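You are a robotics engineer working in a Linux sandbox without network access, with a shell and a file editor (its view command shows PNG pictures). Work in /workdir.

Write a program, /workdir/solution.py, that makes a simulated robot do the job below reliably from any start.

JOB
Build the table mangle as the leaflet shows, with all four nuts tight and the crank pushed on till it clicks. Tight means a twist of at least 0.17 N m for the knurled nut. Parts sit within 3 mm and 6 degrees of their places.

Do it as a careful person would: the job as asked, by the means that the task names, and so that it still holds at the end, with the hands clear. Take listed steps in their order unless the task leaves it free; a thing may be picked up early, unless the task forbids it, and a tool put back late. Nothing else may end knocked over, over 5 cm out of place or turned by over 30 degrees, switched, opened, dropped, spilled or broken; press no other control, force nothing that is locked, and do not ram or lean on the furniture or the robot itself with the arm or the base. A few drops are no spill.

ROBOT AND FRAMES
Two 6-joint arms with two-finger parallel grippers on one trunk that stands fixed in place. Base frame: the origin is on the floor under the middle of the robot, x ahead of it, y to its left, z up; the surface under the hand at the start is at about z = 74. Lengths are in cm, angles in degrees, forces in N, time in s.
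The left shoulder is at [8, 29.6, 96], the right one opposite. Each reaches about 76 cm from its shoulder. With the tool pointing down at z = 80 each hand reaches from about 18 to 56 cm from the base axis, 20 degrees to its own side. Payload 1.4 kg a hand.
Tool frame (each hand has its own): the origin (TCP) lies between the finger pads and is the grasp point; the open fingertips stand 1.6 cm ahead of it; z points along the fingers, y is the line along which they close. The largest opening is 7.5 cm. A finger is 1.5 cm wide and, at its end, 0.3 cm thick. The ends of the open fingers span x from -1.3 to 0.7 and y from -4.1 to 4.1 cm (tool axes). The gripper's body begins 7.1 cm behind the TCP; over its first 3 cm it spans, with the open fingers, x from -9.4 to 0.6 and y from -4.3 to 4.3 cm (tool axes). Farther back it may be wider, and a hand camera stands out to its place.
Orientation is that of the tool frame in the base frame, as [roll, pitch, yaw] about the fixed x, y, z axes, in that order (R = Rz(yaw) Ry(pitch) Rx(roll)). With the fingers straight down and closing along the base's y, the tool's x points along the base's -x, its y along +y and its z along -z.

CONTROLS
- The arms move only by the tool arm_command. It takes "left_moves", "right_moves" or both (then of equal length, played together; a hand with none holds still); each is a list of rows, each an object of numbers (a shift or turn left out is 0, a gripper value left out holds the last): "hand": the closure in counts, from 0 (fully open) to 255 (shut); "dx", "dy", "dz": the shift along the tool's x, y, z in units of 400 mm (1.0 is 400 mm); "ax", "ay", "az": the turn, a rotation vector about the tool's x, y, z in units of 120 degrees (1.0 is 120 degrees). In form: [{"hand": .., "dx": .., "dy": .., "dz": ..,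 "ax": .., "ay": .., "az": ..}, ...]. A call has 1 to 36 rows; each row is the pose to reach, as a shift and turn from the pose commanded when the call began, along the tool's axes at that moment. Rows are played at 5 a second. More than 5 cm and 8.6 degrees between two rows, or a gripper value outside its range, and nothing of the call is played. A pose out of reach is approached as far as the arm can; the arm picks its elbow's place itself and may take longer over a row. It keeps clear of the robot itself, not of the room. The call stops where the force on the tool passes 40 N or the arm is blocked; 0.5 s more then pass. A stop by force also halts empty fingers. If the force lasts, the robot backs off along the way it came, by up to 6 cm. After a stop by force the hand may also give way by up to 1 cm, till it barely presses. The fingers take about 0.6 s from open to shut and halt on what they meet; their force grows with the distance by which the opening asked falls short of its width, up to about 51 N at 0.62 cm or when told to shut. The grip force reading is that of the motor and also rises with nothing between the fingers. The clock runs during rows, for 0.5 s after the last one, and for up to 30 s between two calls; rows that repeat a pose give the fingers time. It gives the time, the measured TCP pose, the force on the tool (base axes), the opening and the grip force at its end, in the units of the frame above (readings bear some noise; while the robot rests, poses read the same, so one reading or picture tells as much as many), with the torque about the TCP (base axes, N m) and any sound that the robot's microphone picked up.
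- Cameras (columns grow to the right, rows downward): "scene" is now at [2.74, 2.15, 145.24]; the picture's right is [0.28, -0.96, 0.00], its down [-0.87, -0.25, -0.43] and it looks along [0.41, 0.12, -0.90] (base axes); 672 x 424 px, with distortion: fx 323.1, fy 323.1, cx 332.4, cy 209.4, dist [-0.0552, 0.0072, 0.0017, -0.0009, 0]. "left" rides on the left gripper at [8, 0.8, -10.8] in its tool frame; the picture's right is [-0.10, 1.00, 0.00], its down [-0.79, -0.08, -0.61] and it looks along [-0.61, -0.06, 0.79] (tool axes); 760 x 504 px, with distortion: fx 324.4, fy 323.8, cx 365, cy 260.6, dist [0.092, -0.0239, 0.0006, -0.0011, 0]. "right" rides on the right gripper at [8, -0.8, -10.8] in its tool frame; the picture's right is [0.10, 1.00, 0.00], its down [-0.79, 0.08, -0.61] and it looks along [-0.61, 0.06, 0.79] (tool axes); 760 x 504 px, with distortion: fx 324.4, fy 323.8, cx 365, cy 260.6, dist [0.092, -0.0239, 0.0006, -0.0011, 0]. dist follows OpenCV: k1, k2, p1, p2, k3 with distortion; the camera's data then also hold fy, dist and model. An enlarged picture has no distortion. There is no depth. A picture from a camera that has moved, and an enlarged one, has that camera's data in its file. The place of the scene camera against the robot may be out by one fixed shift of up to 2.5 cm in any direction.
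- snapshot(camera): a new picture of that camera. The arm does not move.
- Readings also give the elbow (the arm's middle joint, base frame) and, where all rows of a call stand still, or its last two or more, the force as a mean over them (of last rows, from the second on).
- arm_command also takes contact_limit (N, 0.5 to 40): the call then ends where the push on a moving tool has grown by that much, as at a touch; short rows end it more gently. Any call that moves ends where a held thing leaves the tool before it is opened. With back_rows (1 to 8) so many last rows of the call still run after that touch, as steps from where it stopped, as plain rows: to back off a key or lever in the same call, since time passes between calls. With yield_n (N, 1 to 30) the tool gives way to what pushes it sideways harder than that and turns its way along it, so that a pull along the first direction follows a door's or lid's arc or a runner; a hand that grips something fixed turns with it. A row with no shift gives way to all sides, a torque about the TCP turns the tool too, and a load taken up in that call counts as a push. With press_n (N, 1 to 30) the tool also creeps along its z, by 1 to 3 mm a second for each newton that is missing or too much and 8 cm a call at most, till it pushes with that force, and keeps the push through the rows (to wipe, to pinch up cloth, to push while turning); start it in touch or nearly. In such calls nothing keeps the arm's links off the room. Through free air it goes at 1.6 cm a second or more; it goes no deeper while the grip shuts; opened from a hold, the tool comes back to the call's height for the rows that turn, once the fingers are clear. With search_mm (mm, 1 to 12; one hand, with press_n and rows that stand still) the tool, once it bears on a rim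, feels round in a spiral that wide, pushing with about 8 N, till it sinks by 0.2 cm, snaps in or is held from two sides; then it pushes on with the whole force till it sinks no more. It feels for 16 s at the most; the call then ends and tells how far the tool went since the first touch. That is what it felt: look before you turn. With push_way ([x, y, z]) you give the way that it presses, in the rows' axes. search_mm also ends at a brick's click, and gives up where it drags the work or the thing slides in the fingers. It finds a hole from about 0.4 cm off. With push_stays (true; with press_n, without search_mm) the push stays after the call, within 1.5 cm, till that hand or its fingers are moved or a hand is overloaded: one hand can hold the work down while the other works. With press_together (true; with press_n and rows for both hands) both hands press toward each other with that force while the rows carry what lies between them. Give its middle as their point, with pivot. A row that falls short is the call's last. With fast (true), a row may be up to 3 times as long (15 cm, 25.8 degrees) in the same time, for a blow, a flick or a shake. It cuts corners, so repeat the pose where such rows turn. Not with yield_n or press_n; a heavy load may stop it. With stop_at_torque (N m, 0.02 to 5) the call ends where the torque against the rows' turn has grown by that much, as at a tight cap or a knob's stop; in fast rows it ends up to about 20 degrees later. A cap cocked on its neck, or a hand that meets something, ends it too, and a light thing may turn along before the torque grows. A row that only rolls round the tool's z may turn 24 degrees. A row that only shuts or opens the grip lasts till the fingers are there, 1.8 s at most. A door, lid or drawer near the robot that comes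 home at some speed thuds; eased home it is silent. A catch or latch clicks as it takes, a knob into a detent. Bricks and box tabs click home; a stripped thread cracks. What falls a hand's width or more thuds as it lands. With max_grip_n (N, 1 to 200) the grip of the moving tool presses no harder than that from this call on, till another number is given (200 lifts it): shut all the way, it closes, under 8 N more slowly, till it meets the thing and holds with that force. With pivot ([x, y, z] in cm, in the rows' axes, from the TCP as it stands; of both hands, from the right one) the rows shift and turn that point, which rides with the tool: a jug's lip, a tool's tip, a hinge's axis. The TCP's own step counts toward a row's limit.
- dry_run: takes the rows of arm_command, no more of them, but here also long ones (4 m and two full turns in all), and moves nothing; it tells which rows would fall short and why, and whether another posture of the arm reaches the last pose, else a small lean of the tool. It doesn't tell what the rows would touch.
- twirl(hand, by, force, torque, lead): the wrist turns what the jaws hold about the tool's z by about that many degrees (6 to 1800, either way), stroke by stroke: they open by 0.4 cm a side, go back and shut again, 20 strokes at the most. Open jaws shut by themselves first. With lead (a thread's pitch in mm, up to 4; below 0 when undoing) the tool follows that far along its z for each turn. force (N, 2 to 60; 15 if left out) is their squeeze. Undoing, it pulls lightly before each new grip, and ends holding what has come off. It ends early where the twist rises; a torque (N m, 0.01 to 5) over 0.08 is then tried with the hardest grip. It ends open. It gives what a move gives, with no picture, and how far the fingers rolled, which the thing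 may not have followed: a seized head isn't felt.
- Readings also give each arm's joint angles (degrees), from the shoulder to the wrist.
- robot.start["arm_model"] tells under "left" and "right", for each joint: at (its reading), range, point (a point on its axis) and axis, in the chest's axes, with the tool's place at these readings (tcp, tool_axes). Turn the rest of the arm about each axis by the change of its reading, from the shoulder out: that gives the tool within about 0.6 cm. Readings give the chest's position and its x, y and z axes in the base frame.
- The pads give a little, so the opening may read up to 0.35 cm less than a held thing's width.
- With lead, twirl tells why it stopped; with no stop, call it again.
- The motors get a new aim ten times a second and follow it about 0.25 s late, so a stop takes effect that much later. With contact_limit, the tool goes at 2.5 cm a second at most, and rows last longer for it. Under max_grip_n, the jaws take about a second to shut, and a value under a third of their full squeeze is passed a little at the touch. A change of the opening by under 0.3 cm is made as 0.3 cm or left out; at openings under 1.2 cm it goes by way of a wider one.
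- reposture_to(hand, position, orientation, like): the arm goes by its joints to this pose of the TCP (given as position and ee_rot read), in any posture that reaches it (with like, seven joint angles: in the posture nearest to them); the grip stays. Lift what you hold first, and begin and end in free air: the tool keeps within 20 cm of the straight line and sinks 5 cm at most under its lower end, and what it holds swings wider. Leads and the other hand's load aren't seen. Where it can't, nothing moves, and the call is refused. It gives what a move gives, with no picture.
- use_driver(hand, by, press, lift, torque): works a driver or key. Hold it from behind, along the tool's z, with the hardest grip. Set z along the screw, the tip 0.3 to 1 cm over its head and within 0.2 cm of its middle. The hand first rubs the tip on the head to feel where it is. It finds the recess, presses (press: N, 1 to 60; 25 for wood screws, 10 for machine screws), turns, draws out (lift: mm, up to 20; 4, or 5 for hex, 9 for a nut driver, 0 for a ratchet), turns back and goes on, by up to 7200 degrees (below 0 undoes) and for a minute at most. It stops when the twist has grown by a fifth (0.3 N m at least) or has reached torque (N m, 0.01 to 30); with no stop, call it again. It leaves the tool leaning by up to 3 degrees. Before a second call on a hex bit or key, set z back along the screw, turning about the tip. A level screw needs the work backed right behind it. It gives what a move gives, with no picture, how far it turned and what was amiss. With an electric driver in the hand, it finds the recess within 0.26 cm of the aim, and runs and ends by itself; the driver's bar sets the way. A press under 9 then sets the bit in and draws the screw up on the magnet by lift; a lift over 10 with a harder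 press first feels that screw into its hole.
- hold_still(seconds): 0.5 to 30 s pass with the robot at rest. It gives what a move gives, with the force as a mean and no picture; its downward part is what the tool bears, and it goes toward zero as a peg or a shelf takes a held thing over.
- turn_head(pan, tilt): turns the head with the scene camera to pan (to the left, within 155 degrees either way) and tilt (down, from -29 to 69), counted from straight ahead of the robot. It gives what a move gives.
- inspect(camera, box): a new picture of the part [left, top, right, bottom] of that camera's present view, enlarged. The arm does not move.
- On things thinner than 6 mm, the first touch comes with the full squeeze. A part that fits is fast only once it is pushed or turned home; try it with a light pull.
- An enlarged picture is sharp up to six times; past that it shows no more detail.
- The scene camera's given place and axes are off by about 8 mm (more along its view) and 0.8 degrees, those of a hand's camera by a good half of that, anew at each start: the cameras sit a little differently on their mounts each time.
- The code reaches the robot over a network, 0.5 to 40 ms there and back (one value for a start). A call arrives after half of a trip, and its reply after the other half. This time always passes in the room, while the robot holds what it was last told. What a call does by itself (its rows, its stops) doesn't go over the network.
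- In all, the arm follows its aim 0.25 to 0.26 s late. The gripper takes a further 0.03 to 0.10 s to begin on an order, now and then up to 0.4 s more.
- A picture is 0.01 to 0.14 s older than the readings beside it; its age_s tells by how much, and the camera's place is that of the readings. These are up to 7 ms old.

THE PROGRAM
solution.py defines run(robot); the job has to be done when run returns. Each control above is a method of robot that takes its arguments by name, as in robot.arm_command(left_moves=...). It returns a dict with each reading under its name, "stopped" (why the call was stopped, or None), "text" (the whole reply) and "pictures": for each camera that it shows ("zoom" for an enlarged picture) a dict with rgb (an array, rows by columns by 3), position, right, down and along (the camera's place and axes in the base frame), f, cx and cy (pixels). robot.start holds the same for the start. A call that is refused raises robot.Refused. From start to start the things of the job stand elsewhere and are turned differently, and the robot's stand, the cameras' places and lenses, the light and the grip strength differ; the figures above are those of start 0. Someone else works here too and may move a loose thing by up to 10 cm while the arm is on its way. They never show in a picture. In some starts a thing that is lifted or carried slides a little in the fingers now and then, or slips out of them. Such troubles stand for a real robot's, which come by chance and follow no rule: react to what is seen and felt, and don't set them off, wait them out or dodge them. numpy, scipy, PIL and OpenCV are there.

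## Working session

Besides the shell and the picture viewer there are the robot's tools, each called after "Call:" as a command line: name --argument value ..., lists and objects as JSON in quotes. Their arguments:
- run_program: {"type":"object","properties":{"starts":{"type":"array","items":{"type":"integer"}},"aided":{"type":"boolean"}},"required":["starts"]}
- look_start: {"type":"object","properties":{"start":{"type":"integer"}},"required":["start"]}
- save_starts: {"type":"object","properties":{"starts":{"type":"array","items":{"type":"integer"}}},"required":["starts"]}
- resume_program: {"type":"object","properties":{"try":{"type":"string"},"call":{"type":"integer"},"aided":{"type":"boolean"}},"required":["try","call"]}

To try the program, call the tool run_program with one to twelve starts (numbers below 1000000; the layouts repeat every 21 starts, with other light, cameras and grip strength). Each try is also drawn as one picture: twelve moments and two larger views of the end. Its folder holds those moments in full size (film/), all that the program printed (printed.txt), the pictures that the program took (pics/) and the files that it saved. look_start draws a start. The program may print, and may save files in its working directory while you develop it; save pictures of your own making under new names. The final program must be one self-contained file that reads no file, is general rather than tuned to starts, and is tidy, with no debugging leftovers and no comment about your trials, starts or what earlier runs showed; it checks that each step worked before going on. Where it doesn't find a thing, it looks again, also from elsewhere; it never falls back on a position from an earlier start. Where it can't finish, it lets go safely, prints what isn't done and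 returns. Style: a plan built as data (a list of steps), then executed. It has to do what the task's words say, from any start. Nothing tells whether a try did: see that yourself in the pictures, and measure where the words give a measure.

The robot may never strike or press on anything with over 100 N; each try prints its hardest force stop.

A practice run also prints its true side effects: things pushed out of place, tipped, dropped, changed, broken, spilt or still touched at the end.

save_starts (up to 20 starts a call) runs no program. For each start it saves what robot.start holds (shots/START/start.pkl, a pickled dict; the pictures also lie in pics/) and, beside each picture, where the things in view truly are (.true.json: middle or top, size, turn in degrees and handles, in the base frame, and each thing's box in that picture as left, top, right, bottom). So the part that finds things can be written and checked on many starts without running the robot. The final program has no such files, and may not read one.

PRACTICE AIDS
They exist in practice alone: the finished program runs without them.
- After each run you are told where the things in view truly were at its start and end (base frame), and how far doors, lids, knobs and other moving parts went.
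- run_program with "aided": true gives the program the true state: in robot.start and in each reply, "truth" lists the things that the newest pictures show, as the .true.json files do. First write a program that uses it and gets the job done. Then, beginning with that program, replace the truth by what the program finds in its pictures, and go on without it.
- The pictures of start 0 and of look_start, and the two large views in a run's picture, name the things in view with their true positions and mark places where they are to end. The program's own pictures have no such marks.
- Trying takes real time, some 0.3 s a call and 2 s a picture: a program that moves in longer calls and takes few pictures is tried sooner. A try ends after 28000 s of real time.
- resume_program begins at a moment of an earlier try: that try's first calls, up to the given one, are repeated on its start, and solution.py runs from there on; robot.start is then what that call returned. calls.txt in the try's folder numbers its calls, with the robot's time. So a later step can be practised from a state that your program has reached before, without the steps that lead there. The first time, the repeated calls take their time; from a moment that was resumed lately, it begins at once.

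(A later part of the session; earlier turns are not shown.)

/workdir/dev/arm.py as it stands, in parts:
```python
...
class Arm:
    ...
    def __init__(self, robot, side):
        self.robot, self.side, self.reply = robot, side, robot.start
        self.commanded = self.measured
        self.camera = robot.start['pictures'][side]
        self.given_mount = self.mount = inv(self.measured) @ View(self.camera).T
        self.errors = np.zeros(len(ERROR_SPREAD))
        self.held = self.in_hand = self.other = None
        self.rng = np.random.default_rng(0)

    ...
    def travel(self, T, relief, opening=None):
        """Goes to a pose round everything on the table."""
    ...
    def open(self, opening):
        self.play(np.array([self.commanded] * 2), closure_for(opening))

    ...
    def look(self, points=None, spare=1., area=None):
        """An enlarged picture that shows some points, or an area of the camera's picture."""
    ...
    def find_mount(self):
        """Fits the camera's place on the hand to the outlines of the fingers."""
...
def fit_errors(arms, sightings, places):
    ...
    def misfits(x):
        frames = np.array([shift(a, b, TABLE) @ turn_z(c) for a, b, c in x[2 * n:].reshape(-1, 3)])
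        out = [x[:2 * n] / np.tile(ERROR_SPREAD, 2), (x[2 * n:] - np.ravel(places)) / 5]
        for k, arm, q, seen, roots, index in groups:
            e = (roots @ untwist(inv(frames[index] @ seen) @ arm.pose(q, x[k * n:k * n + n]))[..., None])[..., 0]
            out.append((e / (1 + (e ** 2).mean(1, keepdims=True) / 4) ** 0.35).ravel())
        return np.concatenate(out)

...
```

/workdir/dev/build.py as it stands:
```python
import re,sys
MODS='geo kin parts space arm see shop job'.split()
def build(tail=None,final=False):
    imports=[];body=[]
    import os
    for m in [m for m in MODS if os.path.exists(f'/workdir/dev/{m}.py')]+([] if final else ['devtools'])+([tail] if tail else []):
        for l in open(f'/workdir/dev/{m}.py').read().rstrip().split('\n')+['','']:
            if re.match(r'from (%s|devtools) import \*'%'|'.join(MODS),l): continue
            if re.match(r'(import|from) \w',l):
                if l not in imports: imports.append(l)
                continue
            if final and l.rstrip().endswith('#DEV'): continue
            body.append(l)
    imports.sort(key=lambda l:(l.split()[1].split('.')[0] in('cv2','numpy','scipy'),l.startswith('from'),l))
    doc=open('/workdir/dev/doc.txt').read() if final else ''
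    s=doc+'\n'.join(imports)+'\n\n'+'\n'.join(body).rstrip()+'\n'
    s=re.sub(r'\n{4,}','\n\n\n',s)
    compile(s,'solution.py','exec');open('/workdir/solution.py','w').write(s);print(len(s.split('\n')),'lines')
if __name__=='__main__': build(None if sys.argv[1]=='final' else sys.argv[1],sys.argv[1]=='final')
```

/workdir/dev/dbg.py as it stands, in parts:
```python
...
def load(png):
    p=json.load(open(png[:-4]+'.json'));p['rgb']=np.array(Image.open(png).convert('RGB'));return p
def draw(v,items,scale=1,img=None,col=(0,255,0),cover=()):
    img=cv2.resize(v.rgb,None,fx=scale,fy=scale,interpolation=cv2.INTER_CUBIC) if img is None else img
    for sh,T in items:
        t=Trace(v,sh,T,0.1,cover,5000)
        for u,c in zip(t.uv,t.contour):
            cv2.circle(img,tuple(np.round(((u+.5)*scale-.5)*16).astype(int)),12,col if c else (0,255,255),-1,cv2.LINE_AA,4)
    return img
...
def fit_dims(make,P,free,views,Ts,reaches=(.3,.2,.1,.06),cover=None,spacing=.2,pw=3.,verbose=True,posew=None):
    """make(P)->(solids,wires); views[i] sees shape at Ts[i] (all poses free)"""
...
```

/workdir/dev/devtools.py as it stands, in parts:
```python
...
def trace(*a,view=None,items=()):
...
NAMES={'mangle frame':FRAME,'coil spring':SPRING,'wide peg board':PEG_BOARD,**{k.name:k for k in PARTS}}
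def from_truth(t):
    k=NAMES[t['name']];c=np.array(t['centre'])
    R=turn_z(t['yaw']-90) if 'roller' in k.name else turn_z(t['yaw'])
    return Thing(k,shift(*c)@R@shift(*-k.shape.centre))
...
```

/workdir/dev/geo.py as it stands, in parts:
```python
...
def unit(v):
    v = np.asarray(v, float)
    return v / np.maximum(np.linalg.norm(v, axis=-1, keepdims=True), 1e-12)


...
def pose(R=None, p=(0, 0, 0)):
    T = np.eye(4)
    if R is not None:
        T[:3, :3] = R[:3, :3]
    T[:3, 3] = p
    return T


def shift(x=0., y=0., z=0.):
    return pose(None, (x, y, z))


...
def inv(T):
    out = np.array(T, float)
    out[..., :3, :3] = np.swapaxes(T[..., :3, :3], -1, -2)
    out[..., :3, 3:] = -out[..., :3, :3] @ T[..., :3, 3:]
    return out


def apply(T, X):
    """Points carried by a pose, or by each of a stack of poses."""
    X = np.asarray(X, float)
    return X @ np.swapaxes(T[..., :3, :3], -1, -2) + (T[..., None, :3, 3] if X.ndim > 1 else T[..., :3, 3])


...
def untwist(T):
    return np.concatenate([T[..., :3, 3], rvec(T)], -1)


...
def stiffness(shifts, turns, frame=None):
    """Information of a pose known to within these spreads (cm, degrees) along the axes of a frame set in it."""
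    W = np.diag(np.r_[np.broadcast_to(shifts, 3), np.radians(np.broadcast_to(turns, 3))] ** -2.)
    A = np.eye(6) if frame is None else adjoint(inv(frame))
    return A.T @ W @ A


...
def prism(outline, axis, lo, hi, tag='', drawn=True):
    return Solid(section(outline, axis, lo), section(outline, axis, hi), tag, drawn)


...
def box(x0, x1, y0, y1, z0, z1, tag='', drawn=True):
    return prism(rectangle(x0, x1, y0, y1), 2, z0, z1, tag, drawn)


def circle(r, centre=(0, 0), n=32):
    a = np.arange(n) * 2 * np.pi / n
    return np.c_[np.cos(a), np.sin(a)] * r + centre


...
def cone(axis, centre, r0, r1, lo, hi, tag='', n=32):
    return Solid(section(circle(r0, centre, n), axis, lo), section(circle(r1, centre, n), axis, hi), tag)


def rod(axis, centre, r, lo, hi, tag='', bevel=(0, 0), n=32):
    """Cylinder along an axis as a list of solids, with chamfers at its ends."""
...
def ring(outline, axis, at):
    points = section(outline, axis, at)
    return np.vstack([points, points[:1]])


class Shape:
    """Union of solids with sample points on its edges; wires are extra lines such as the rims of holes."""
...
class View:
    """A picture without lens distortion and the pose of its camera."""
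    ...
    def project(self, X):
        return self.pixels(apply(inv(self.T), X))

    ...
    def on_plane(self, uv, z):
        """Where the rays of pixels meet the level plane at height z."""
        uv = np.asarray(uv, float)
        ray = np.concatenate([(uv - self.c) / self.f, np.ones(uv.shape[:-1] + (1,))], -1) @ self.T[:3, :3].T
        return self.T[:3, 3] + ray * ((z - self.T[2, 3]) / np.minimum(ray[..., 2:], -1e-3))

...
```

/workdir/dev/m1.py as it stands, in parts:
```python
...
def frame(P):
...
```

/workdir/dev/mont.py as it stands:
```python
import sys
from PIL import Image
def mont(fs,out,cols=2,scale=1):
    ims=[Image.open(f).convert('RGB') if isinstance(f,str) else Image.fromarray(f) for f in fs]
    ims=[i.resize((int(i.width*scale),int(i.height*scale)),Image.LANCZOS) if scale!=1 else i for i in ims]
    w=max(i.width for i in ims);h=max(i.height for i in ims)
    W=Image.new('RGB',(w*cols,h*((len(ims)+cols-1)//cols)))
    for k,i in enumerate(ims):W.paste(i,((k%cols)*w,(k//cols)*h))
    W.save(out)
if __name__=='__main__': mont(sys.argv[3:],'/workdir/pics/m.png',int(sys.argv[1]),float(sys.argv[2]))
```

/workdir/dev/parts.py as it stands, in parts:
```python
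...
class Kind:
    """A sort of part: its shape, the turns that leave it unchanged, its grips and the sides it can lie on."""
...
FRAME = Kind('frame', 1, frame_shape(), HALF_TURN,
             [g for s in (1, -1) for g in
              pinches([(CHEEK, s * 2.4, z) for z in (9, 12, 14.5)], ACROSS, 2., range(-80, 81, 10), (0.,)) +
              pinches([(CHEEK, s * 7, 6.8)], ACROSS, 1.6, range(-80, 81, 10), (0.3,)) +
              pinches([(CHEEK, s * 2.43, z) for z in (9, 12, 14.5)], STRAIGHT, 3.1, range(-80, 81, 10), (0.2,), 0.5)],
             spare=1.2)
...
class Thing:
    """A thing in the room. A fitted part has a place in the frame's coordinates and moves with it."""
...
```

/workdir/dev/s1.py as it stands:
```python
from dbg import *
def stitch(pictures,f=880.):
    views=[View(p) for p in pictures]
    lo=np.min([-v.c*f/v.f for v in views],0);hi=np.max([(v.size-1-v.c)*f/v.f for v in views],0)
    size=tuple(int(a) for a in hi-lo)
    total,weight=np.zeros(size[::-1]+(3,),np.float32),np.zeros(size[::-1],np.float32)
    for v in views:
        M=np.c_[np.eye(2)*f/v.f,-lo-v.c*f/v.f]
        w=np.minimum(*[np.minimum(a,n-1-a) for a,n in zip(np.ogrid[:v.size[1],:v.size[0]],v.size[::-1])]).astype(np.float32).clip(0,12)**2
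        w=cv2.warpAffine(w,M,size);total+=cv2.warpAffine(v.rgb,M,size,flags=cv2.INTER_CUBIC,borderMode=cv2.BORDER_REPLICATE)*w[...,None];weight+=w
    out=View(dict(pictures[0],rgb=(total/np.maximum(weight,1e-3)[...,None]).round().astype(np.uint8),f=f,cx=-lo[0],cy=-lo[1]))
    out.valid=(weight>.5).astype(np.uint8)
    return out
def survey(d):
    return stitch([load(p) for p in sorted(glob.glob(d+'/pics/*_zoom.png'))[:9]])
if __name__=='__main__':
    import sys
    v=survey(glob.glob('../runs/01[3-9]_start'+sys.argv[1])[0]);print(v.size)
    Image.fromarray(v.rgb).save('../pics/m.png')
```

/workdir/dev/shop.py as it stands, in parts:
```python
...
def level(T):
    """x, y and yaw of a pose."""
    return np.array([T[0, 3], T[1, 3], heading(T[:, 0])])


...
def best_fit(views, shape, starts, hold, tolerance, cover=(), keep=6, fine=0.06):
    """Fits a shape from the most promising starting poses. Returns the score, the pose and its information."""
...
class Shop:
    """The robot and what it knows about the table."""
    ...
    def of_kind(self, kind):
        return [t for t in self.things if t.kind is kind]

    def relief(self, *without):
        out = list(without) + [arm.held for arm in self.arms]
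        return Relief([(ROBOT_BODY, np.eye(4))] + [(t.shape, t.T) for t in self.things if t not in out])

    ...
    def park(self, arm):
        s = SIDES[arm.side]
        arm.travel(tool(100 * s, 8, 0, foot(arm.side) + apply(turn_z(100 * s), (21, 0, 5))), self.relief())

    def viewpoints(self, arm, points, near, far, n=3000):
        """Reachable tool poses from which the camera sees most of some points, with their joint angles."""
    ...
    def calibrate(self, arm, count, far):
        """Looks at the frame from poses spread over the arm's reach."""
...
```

View /workdir/pics/m.png

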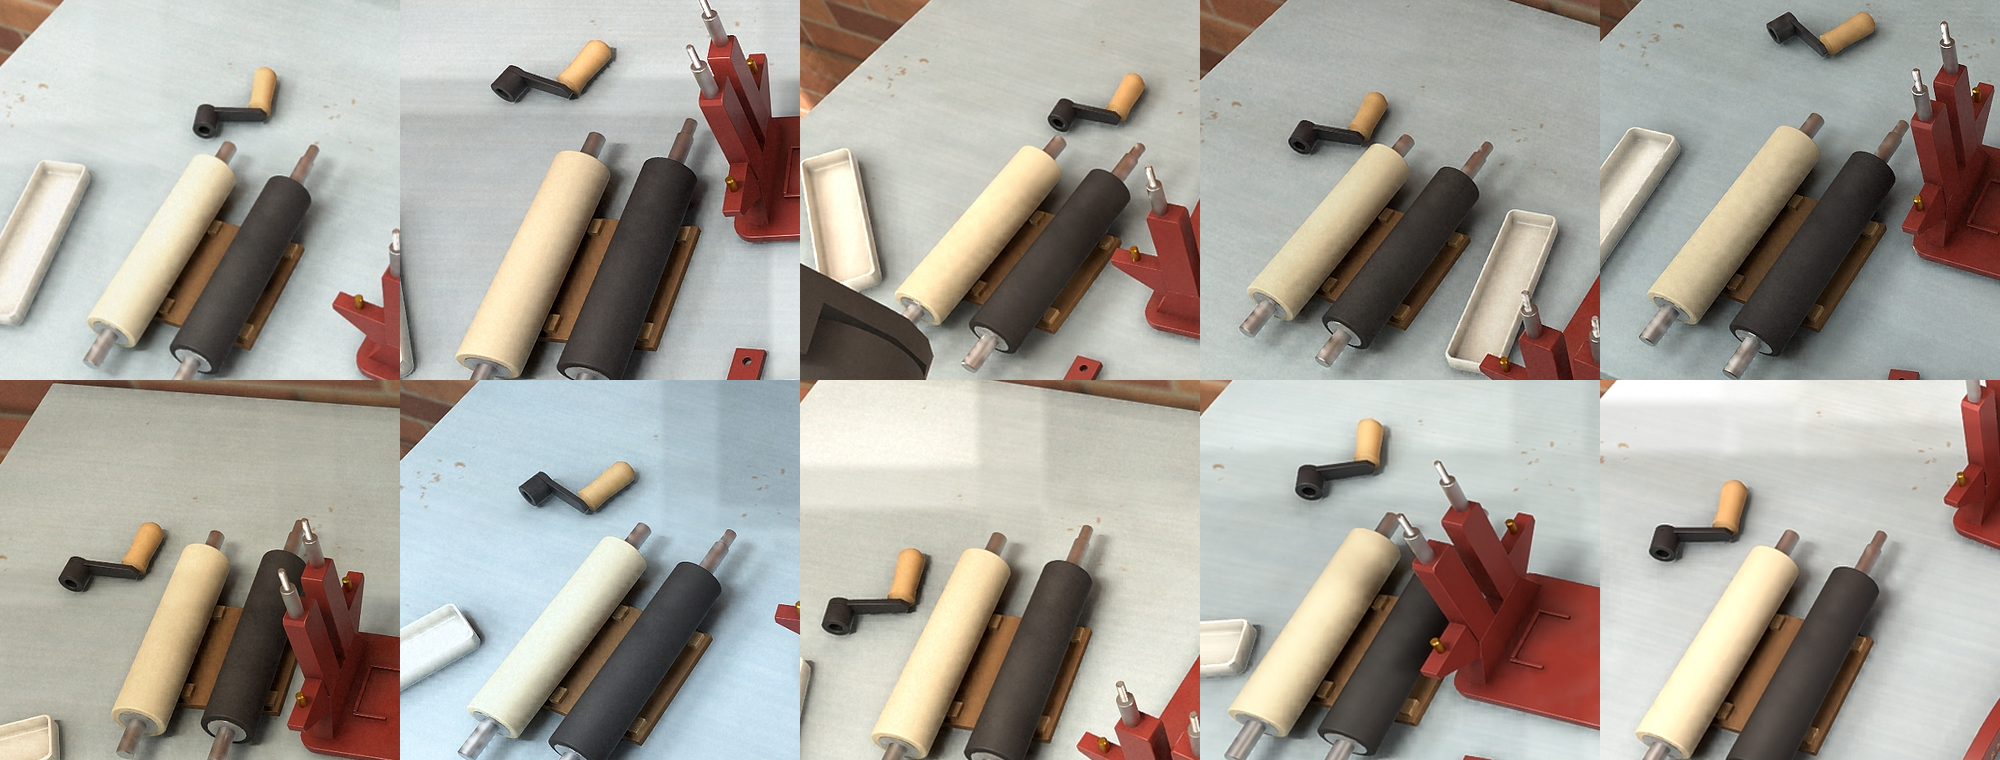

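```bash
cd /workdir/dev; python3 - <<'EOF'
import pickle,glob,json,math
for s in range(20):
    j=pickle.load(open(f'../shots/{s}/start.pkl','rb'))
    T=j.get('truth') or json.load(open(glob.glob(f'../shots/{s}/pics/*scene.true.json')[0]))
    T=T if isinstance(T,list) else T['things']
    o=[]
    for n in ('mangle frame','top rail','drive roller','drip pan','feed board'):
        for t in T:
            if t['name']==n: o.append('%s(%.0f,%.0f,%.0f)'%(n.split()[-1][:3],t['centre'][0],t['centre'][1],t['yaw']%180))
    f=[t for t in T if t['name']=='mangle frame'][0]['centre']
    print(s,'d=%.0f'%math.hypot(f[0]-6,f[1]-30),*o)
EOF
```

```text
0 d=49 fra(54,19,178) rai(25,22,92) rol(45,41,93) pan(40,65,13) boa(40,-12,90) boa(54,-12,90)
1 d=56 fra(61,17,95) rai(36,15,87) rol(49,38,86) pan(46,64,29) boa(50,-17,90) boa(64,-17,90)
2 d=51 fra(56,41,8) rai(32,36,95) rol(44,58,90) pan(40,84,48) boa(44,14,88) boa(58,6,88)
3 d=43 fra(49,28,0) rai(26,33,88) rol(48,54,90) pan(48,44,11) boa(40,-2,90) boa(56,1,84)
4 d=44 fra(50,23,94) rai(29,18,105) rol(38,44,89) pan(34,68,6) boa(40,-12,90) boa(54,-12,90)
5 d=50 fra(55,17,86) rai(38,18,90) rol(60,39,90) boa(49,-18,87) boa(64,-17,90)
6 d=52 fra(58,29,11) rai(19,25,91) rol(38,47,88) pan(28,72,150) boa(39,-19,93) boa(47,-9,87)
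7 d=44 fra(47,15,167) rai(23,26,87) rol(47,36,92) pan(32,58,18) boa(34,-17,90) boa(48,-17,90)
8 d=39 fra(45,33,88) rai(29,30,93) rol(42,53,90) pan(36,79,107) boa(40,-3,90) boa(51,-2,85)
9 d=60 fra(65,17,82) rai(37,19,172) rol(39,37,90) pan(35,66,26) boa(42,-10,94) boa(54,-17,90)
10 d=58 fra(63,18,178) rai(34,15,88) rol(54,33,87) pan(38,58,148) boa(45,-22,90) boa(58,-22,90)
11 d=48 fra(52,18,92) rai(33,16,91) rol(44,38,87) pan(38,64,143) boa(44,-17,90) boa(58,-32,76)
12 d=49 fra(54,24,177) rai(31,19,84) rol(47,43,97) pan(39,68,133) boa(40,-12,90) boa(54,-13,89)
13 d=54 fra(58,16,9) rai(35,18,95) rol(51,37,91) boa(44,-14,89) boa(62,-19,98)
14 d=56 fra(60,16,179) rai(27,22,92) rol(52,35,88) boa(40,-12,90) boa(57,-12,77)
15 d=54 fra(60,32,178) rai(27,28,87) rol(40,50,93) pan(34,74,103) boa(37,1,92) boa(54,-2,90)
16 d=43 fra(48,20,108) rai(26,20,88) rol(44,43,86) boa(40,-12,90) boa(55,-20,88)
17 d=41 fra(39,54,126) rai(25,42,130) rol(18,64,134) pan(-9,75,164) boa(54,23,135) boa(64,33,132)
18 d=51 fra(53,10,87) rai(35,12,83) rol(56,32,84) pan(39,60,12) boa(43,-22,91) boa(55,-34,90)
19 d=60 fra(66,32,1) rai(31,22,91) rol(44,48,88) pan(35,78,124) boa(44,-7,89) boa(60,-8,94)
```

```bash
cd /workdir/dev; cat e1.py; python3 - <<'EOF'
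from s1 import *
v=survey('../runs/013_start28')
T=pickle.load(open('../runs/013_start28/truth.pkl','rb'))[0]
for t in T: print(t['name'],t['centre'],t['yaw'],t['tilt'])
c=np.mean([t['centre'] for t in T if 'roller' in t['name']],0)
u=v.project(c+[8,4,0]).astype(int)
print(v.on_plane(np.array([[u[0]-200+40,u[1]-170+235],[u[0]-200+110,u[1]-170+190]]),75.2))
EOF
sed -i 's/^ERROR_SPREAD = .*/ERROR_MEAN = np.r_[[0.] * 6, 0.3, 0.8, 0.5, 0, 0.1, 0, -0.3, 0, -0.3, 0, 0, 0, 0]\nERROR_SPREAD = np.r_[[0.7] * 3, [2.] * 3, [0.5] * 4, [0.15] * 3, 0.25, 0.25, 0.7, [0.35] * 3]/; s/self.errors = np.zeros(len(ERROR_SPREAD))/self.errors = ERROR_MEAN/; s/out = \[x\[:2 \* n\] \/ np.tile(ERROR_SPREAD, 2)/out = [(x[:2 * n] - np.tile(ERROR_MEAN, 2)) \/ np.tile(ERROR_SPREAD, 2)/' arm.py; grep -n ERROR_ arm.py
```

```text
from devtools import *
@guarded
def run(robot):
    shop=load_state('/workdir/runs/011_start0/state_cal.pkl',robot);L,R=shop.arms;F=shop.frame
    goal=shift(-14,0)@F.T
    G,w,c=pick_grip(shop,L,F,[goal]);trace('grip',G[:3,3],G[:3,2],w,c)
    L.travel(shop.approach(F.T@G)[-1],shop.relief(),7.5)
    shop.check_frame([L.look(apply(F.T,F.shape.corners))])
    L.move(shop.approach(F.T@G,[3]),1.,closure=closure_for(w+1.2));shop.check_frame([L.look(apply(F.T,F.shape.corners))])
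    L.move(F.T@G,1.);L.close(200);trace('closed',L['width'],L['wrist_force'],L['torque'])
    F0=F.T;H=inv(L.T)@F.T
    for U in between(F0,goal,1.5,7):
        trace(L.glide(U@G,.5),L['width'],L['wrist_force'],L['torque'],untwist(inv(L.commanded)@L.measured)*UNITS,untwist(inv(F0)@L.T@H)*UNITS)
        if level(L.T@H)[0]<F0[0,3]-7: break
    shop.set_frame(L.T@H);shop.check_frame([L.look(apply(F.T,F.shape.corners))],1.)
    L.glide(L.T);L.open(w+1.2);L.move(raised(L.T,3));shop.check_frame([L.look(apply(F.T,F.shape.corners))],1.)
    L.move(raised(L.T,5))
    shop.park(L);robot.turn_head(pan=40,tilt=45);robot.snapshot(camera='scene');trace([t for t in robot.truth if t['name'] not in NAMES or t['name'] in ('crank','wide peg board')])
mangle frame [46.8, 14.6, 84.7] 167.0 0
drip pan [32.2, 58.0, 75.0] 18.0 0
drive roller [47.1, 35.9, 77.4] 92.0 90
top roller [45.4, 44.5, 77.4] -88.0 90
wooden bearing [54.7, -4.9, 75.1] -40.0 0
brass bearing [41.8, -10.3, 76.1] -25.0 0
coil spring [38.3, -29.6, 75.3] -132.0 0
feed board [34.5, -17.0, 74.6] -90.0 0
wooden bearing [43.0, -22.3, 75.1] -94.0 0
brass bearing [21.5, -23.9, 77.0] -59.0 0
coil spring [22.8, -36.1, 75.3] -87.0 0
feed board [48.5, -17.0, 74.6] -90.0 0
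top rail [23.1, 26.4, 75.9] 87.0 0
knurled nut [18.7, 2.3, 74.8] 40.0 0
knurled nut [34.7, -44.5, 74.8] -55.0 0
knurled nut [42.9, -31.6, 74.8] 108.0 0
[[44.676 57.951 75.2  ]
 [51.441 53.673 75.2  ]]
10:ERROR_MEAN = np.r_[[0.] * 6, 0.3, 0.8, 0.5, 0, 0.1, 0, -0.3, 0, -0.3, 0, 0, 0, 0]
11:ERROR_SPREAD = np.r_[[0.7] * 3, [2.] * 3, [0.5] * 4, [0.15] * 3, 0.25, 0.25, 0.7, [0.35] * 3]
48:        self.errors = ERROR_MEAN
238:    n = len(ERROR_SPREAD)
250:        out = [(x[:2 * n] - np.tile(ERROR_MEAN, 2)) / np.tile(ERROR_SPREAD, 2), (x[2 * n:] - np.ravel(places)) / 5]
```

```bash
cd /workdir/dev; cat > e3.py <<'EOF'
from devtools import *
@guarded
def run(robot):
    shop=Shop(robot);L,R=shop.arms
    shop.things=[from_truth(t) for t in robot.start['truth'] if t['name'] in NAMES]
    shop.frame=shop.of_kind(FRAME)[0];shop.frame_places=[level(shop.frame.T)]
    shop.things.append(Thing(Kind('x',1,Shape([box(64,80,-45,5,74,100)]),[np.eye(4)]),np.eye(4)))
    out=[]
    for arm in shop.arms:
        arm.find_mount()
    shop.park(L);shop.calibrate(R,4,45);shop.park(R);shop.calibrate(L,6,40)
    def shots(arm,name,c,r,n,near,far):
        P=np.array(c)+np.array([[r,0,0],[-r,0,0],[0,r,0],[0,-r,0],[0,0,1.]])
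        T,q=shop.viewpoints(arm,P,near,far,20000);chosen=[0]
        C=(T@arm.mount)[:,:3,3]
        while len(chosen)<n: chosen.append(int(np.argmax(np.linalg.norm(C[:,None]-C[chosen],axis=2).min(1))))
        for k in chosen:
            try: arm.travel(T[k],shop.relief())
            except Trouble as e: trace(e);continue
            v=arm.look(P,.6);v.cover=[];out.append((name,v.rgb,v.T,v.f,v.c))
    shots(L,'crank',(48,55.5,75.2),5.5,5,14,20);shots(L,'cradle',(46,40,75),9,3,18,26);shop.park(L)
    shots(R,'spring',(22.8,-36.1,75.3),1.2,3,14,17);shots(R,'nut',(34.7,-44.5,74.8),1.4,3,14,17);shots(R,'peg',(22,-17,74.9),13,2,24,30)
    pickle.dump(out,open('views.pkl','wb'))
EOF
python3 build.py e3
```

```text
1294 lines
```

Call:
run_program --starts '[28]' --aided true

```text
start 28: the program ran to its end; ended at 177 s after 74 calls; force stops 0; side effects: none; picture: runs/014_start28/film.png
truly, at the start (base frame, cm): mangle frame middle [46.8, 14.6, 84.7], turned 167.0 degrees; drip pan middle [32.2, 58.0, 75.0], turned 18.0 degrees; drive roller middle [47.1, 35.9, 77.4], turned 92.0 degrees; top roller middle [45.4, 44.5, 77.4], turned -88.0 degrees; wooden bearing middle [54.7, -4.9, 75.1], turned -40.0 degrees; brass bearing middle [41.8, -10.3, 76.1], turned -25.0 degrees; coil spring middle [38.3, -29.6, 75.3], turned -132.0 degrees; feed board middle [34.5, -17.0, 74.6], turned -90.0 degrees; wooden bearing middle [43.0, -22.3, 75.1], turned -94.0 degrees; brass bearing middle [21.5, -23.9, 77.0], turned -59.0 degrees; coil spring middle [22.8, -36.1, 75.3], turned -87.0 degrees; feed board middle [48.5, -17.0, 74.6], turned -90.0 degrees; top rail middle [23.1, 26.4, 75.9], turned 87.0 degrees; knurled nut middle [18.7, 2.3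, 74.8], turned 40.0 degrees; knurled nut middle [34.7, -44.5, 74.8], turned -55.0 degrees; knurled nut middle [42.9, -31.6, 74.8], turned 108.0 degrees
truly, at the end (base frame, cm): mangle frame middle [46.8, 14.6, 84.7], turned 167.0 degrees; drip pan middle [32.2, 58.0, 75.0], turned 18.0 degrees; drive roller middle [47.1, 35.9, 77.4], turned 92.0 degrees; top roller middle [45.4, 44.5, 77.4], turned -88.0 degrees; wooden bearing middle [54.7, -4.9, 75.1], turned -40.0 degrees; brass bearing middle [41.8, -10.3, 76.1], turned -25.0 degrees; coil spring middle [38.3, -29.6, 75.3], turned -132.0 degrees; feed board middle [34.5, -17.0, 74.6], turned -90.0 degrees; wooden bearing middle [43.0, -22.3, 75.1], turned -94.0 degrees; brass bearing middle [21.5, -23.9, 77.0], turned -59.0 degrees; coil spring middle [18.0, -34.1, 75.3], turned -88.0 degrees; feed board middle [48.5, -17.0, 74.6], turned -90.0 degrees; top rail middle [23.1, 26.4, 75.9], turned 87.0 degrees; knurled nut middle [18.7, 2.3, 74.8], turned 40.0 degrees; knurled nut middle [16.9, -3.2, 74.8], turned -108.0 degrees; knurled nut middle [42.9, -31.6, 74.8], turned 108.0 degrees
```

```bash
cd /workdir/dev; cat ../runs/014_start28/log.txt; rm ../pics/m.png; python3 - <<'EOF'
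from dbg import *
V=pickle.load(open('../runs/014_start28/views.pkl','rb'))
print([(v[0],round(v[3])) for v in V])
mont([v[1] for v in V],'../pics/m.png',4,.62)
EOF
```

```text
c12 sight right 0.63 (0.50 3.37) #1
c15 sight right 0.65 (0.54 1.00) #2
c17 sight right 0.68 (0.80 0.63) #3
c19 sight right 0.63 (0.55 0.97) #4
c24 sight left 0.61 (1.54 2.58) #5
c26 sight left 0.64 (0.33 0.32) #6
c28 sight left 0.59 (0.38 0.32) #7
c30 sight left 0.59 (0.35 0.31) #8
c32 sight left 0.60 (0.27 0.75) #9
c34 sight left 0.63 (0.33 0.47) #10
c74 END real=166
[('crank', 986), ('crank', 1312), ('crank', 708), ('crank', 1194), ('crank', 1116), ('cradle', 690), ('cradle', 802), ('cradle', 955), ('spring', 1978), ('spring', 2002), ('spring', 1986), ('nut', 1982), ('nut', 1959), ('nut', 1986), ('peg', 546), ('peg', 754)]
```

View /workdir/pics/m.png

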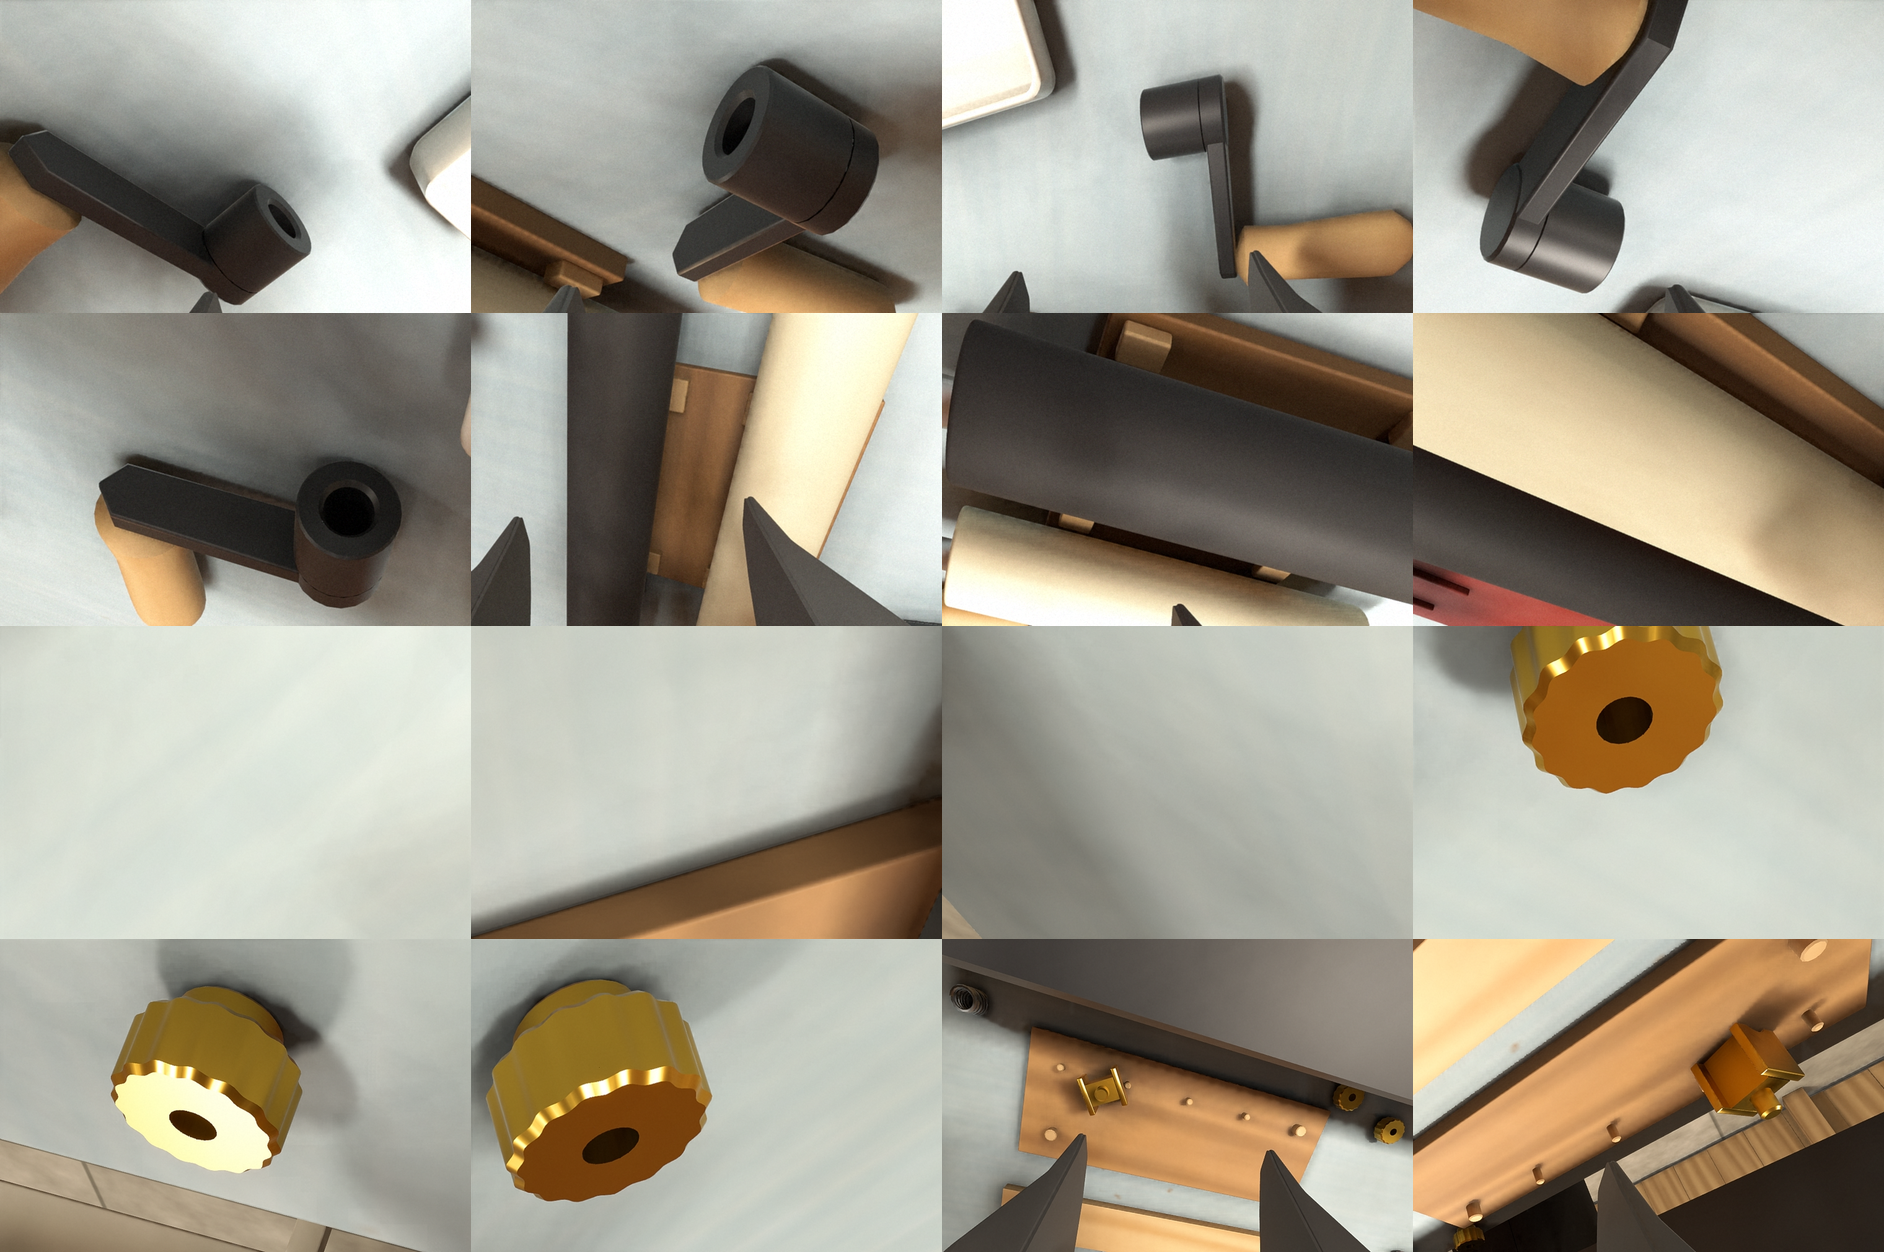

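```bash
cd /workdir/dev; cat > c1.py <<'EOF'
from dbg import *
from parts import *
V=[]
for n,rgb,T,f,c in pickle.load(open('../runs/014_start28/views.pkl','rb')):
    V.append(View(dict(rgb=rgb,f=f,cx=c[0],cy=c[1],right=T[:3,0],down=T[:3,1],along=T[:3,2],position=T[:3,3])))
def px(k,x,y): return np.array([x-471*(k%4),y-313*(k//4)])/.62
v=V[2];a,b,c,d=[v.on_plane(px(2,*p),75.3) for p in [(1146,125),(1225,110),(1228,277),(1412,243)]]
print(np.linalg.norm(b-a),np.linalg.norm(c-b),np.linalg.norm(d-c))
x=unit(b-a);z=unit(np.cross(x,[0,0,1]));z*=-np.sign(z@(c-b));T0=pose(np.c_[x,np.cross(z,x),z],a)
print(apply(inv(T0),np.array([a,b,c,d])),T0)
def crank(P):
    s=rod(0,(0,0),P['R'],0,P['L'],bevel=(.06,.06))+[prism([(P['w'],-1),(P['w'],-P['la']),(0,-P['lt']),(-P['w'],-P['la']),(-P['w'],-1)],0,P['a0'],P['a1'])]
    xs=[P['a1'],P['x1'],P['x2'],P['x3'],P['x4']];rs=[P['r0'],P['r1'],P['r2'],P['r3'],P['r4']]
    s+=[cone(0,(0,-P['r']),rs[i],rs[i+1],xs[i],xs[i+1]) for i in range(4)]
    return s,[ring(circle(P['rb']),0,0),ring(circle(P['R']),0,P['seam'])]
P=dict(R=1.3,L=2.9,w=.8,la=6.,lt=6.5,a0=2.3,a1=2.85,x1=4.5,x2=7.3,x3=8.7,x4=9.3,r0=1.,r1=1.,r2=1.2,r3=1.2,r4=.6,r=5.6,rb=.8,seam=2.1)
from shop import best_fit
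sh=Shape(*crank(P),spacing=.1)
Ts=[best_fit([v],sh,[shift(a,b)@T0 for a in(-.5,0,.5) for b in (-.5,0,.5)],stiffness(.5,2),.25)[1] for v in V[:5]]
P,Ts=fit_dims(crank,P,list(P),V[:5],Ts,(.4,.3,.2,.15,.1,.06),spacing=.08,posew=np.r_[[30]*3,[3000]*3])
sh=Shape(*crank(P),spacing=.08)
for T in Ts: print(untwist(inv(T0)@T))
ims=[draw(v,[(sh,T)]) for v,T in zip(V,Ts)]
def nut(P):
    return rod(2,(0,0),P['rc'],0,P['hc'])+rod(2,(0,0),P['R'],P['hc'],P['H'],bevel=(.05,P['b'])),[ring(circle(P['rh']),2,P['H'])]
P=dict(rc=.8,hc=.6,R=1.18,H=1.6,rh=.3,b=.08);sh=Shape(*nut(P),spacing=.04);T0=shift(34.7,-44.5,74)
Ts=[best_fit([v],sh,[shift(a,b)@T0 for a in np.arange(-1,1.1,.25) for b in np.arange(-1,1.1,.25)],stiffness((.5,.5,.1),1),.15)[1] for v in V[11:14]]
P,Ts=fit_dims(nut,P,['rc','hc','R','rh','b'],V[11:14],Ts,(.15,.1,.06),spacing=.04,posew=np.r_[30,30,100,[3000]*3]);print([T[:3,3] for T in Ts])
sh=Shape(*nut(P),spacing=.04)
ims+=[draw(V[12],[(sh,Ts[1])])]
mont(ims,'../pics/m.png',3,.8)
v=V[14]
print(np.array([v.on_plane(px(14,*p),74.9) for p in [(1032,1028),(1020,1150),(1328,1108)]]))
EOF
rm ../pics/m.png; python3 c1.py
```

```text
3.0744194680804844 6.758827768541026 7.239084816943904
[[ 0.     0.     0.   ]
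 [ 3.074  0.     0.   ]
 [ 2.596  0.    -6.742]
 [ 9.793  0.    -5.962]] [[ 0.969  0.    -0.248 46.746]
 [ 0.248  0.     0.969 57.385]
 [ 0.    -1.    -0.    75.3  ]
 [ 0.     0.     0.     1.   ]]
R=1.275(0.005) L=2.917(0.010) w=0.784(0.003) la=6.069(0.022) lt=6.623(0.024) a0=2.244(0.008) a1=2.886(0.011) x1=4.014(0.059) x2=7.652(0.149) x3=8.851(0.032) x4=9.421(0.043) r0=0.869(0.005) r1=1.089(0.006) r2=1.256(0.007) r3=1.275(0.005) r4=0.761(0.032) r=5.674(0.020) rb=0.741(0.004) seam=2.119(0.008)
[-0.046 -0.089 -0.293  0.019  0.005  0.002]
[-0.216  0.073  0.477  0.011  0.002 -0.   ]
[ 0.147 -0.223 -0.044  0.006  0.004 -0.012]
[ 0.195 -0.128 -0.195  0.022  0.002  0.004]
[-0.337  0.035  0.205  0.016  0.004 -0.   ]
rc=0.725(0.005) hc=0.531(0.003) R=1.201(0.003) rh=0.334(0.002) b=0.104(0.001)
[array([ 34.075, -45.565,  73.274]), array([ 34.117, -45.022,  73.638]), array([ 34.11 , -45.464,  73.424])]
[[ 18.357 -30.634  74.9  ]
 [ 28.011 -30.46   74.9  ]
 [ 17.949  -5.385  74.9  ]]
```

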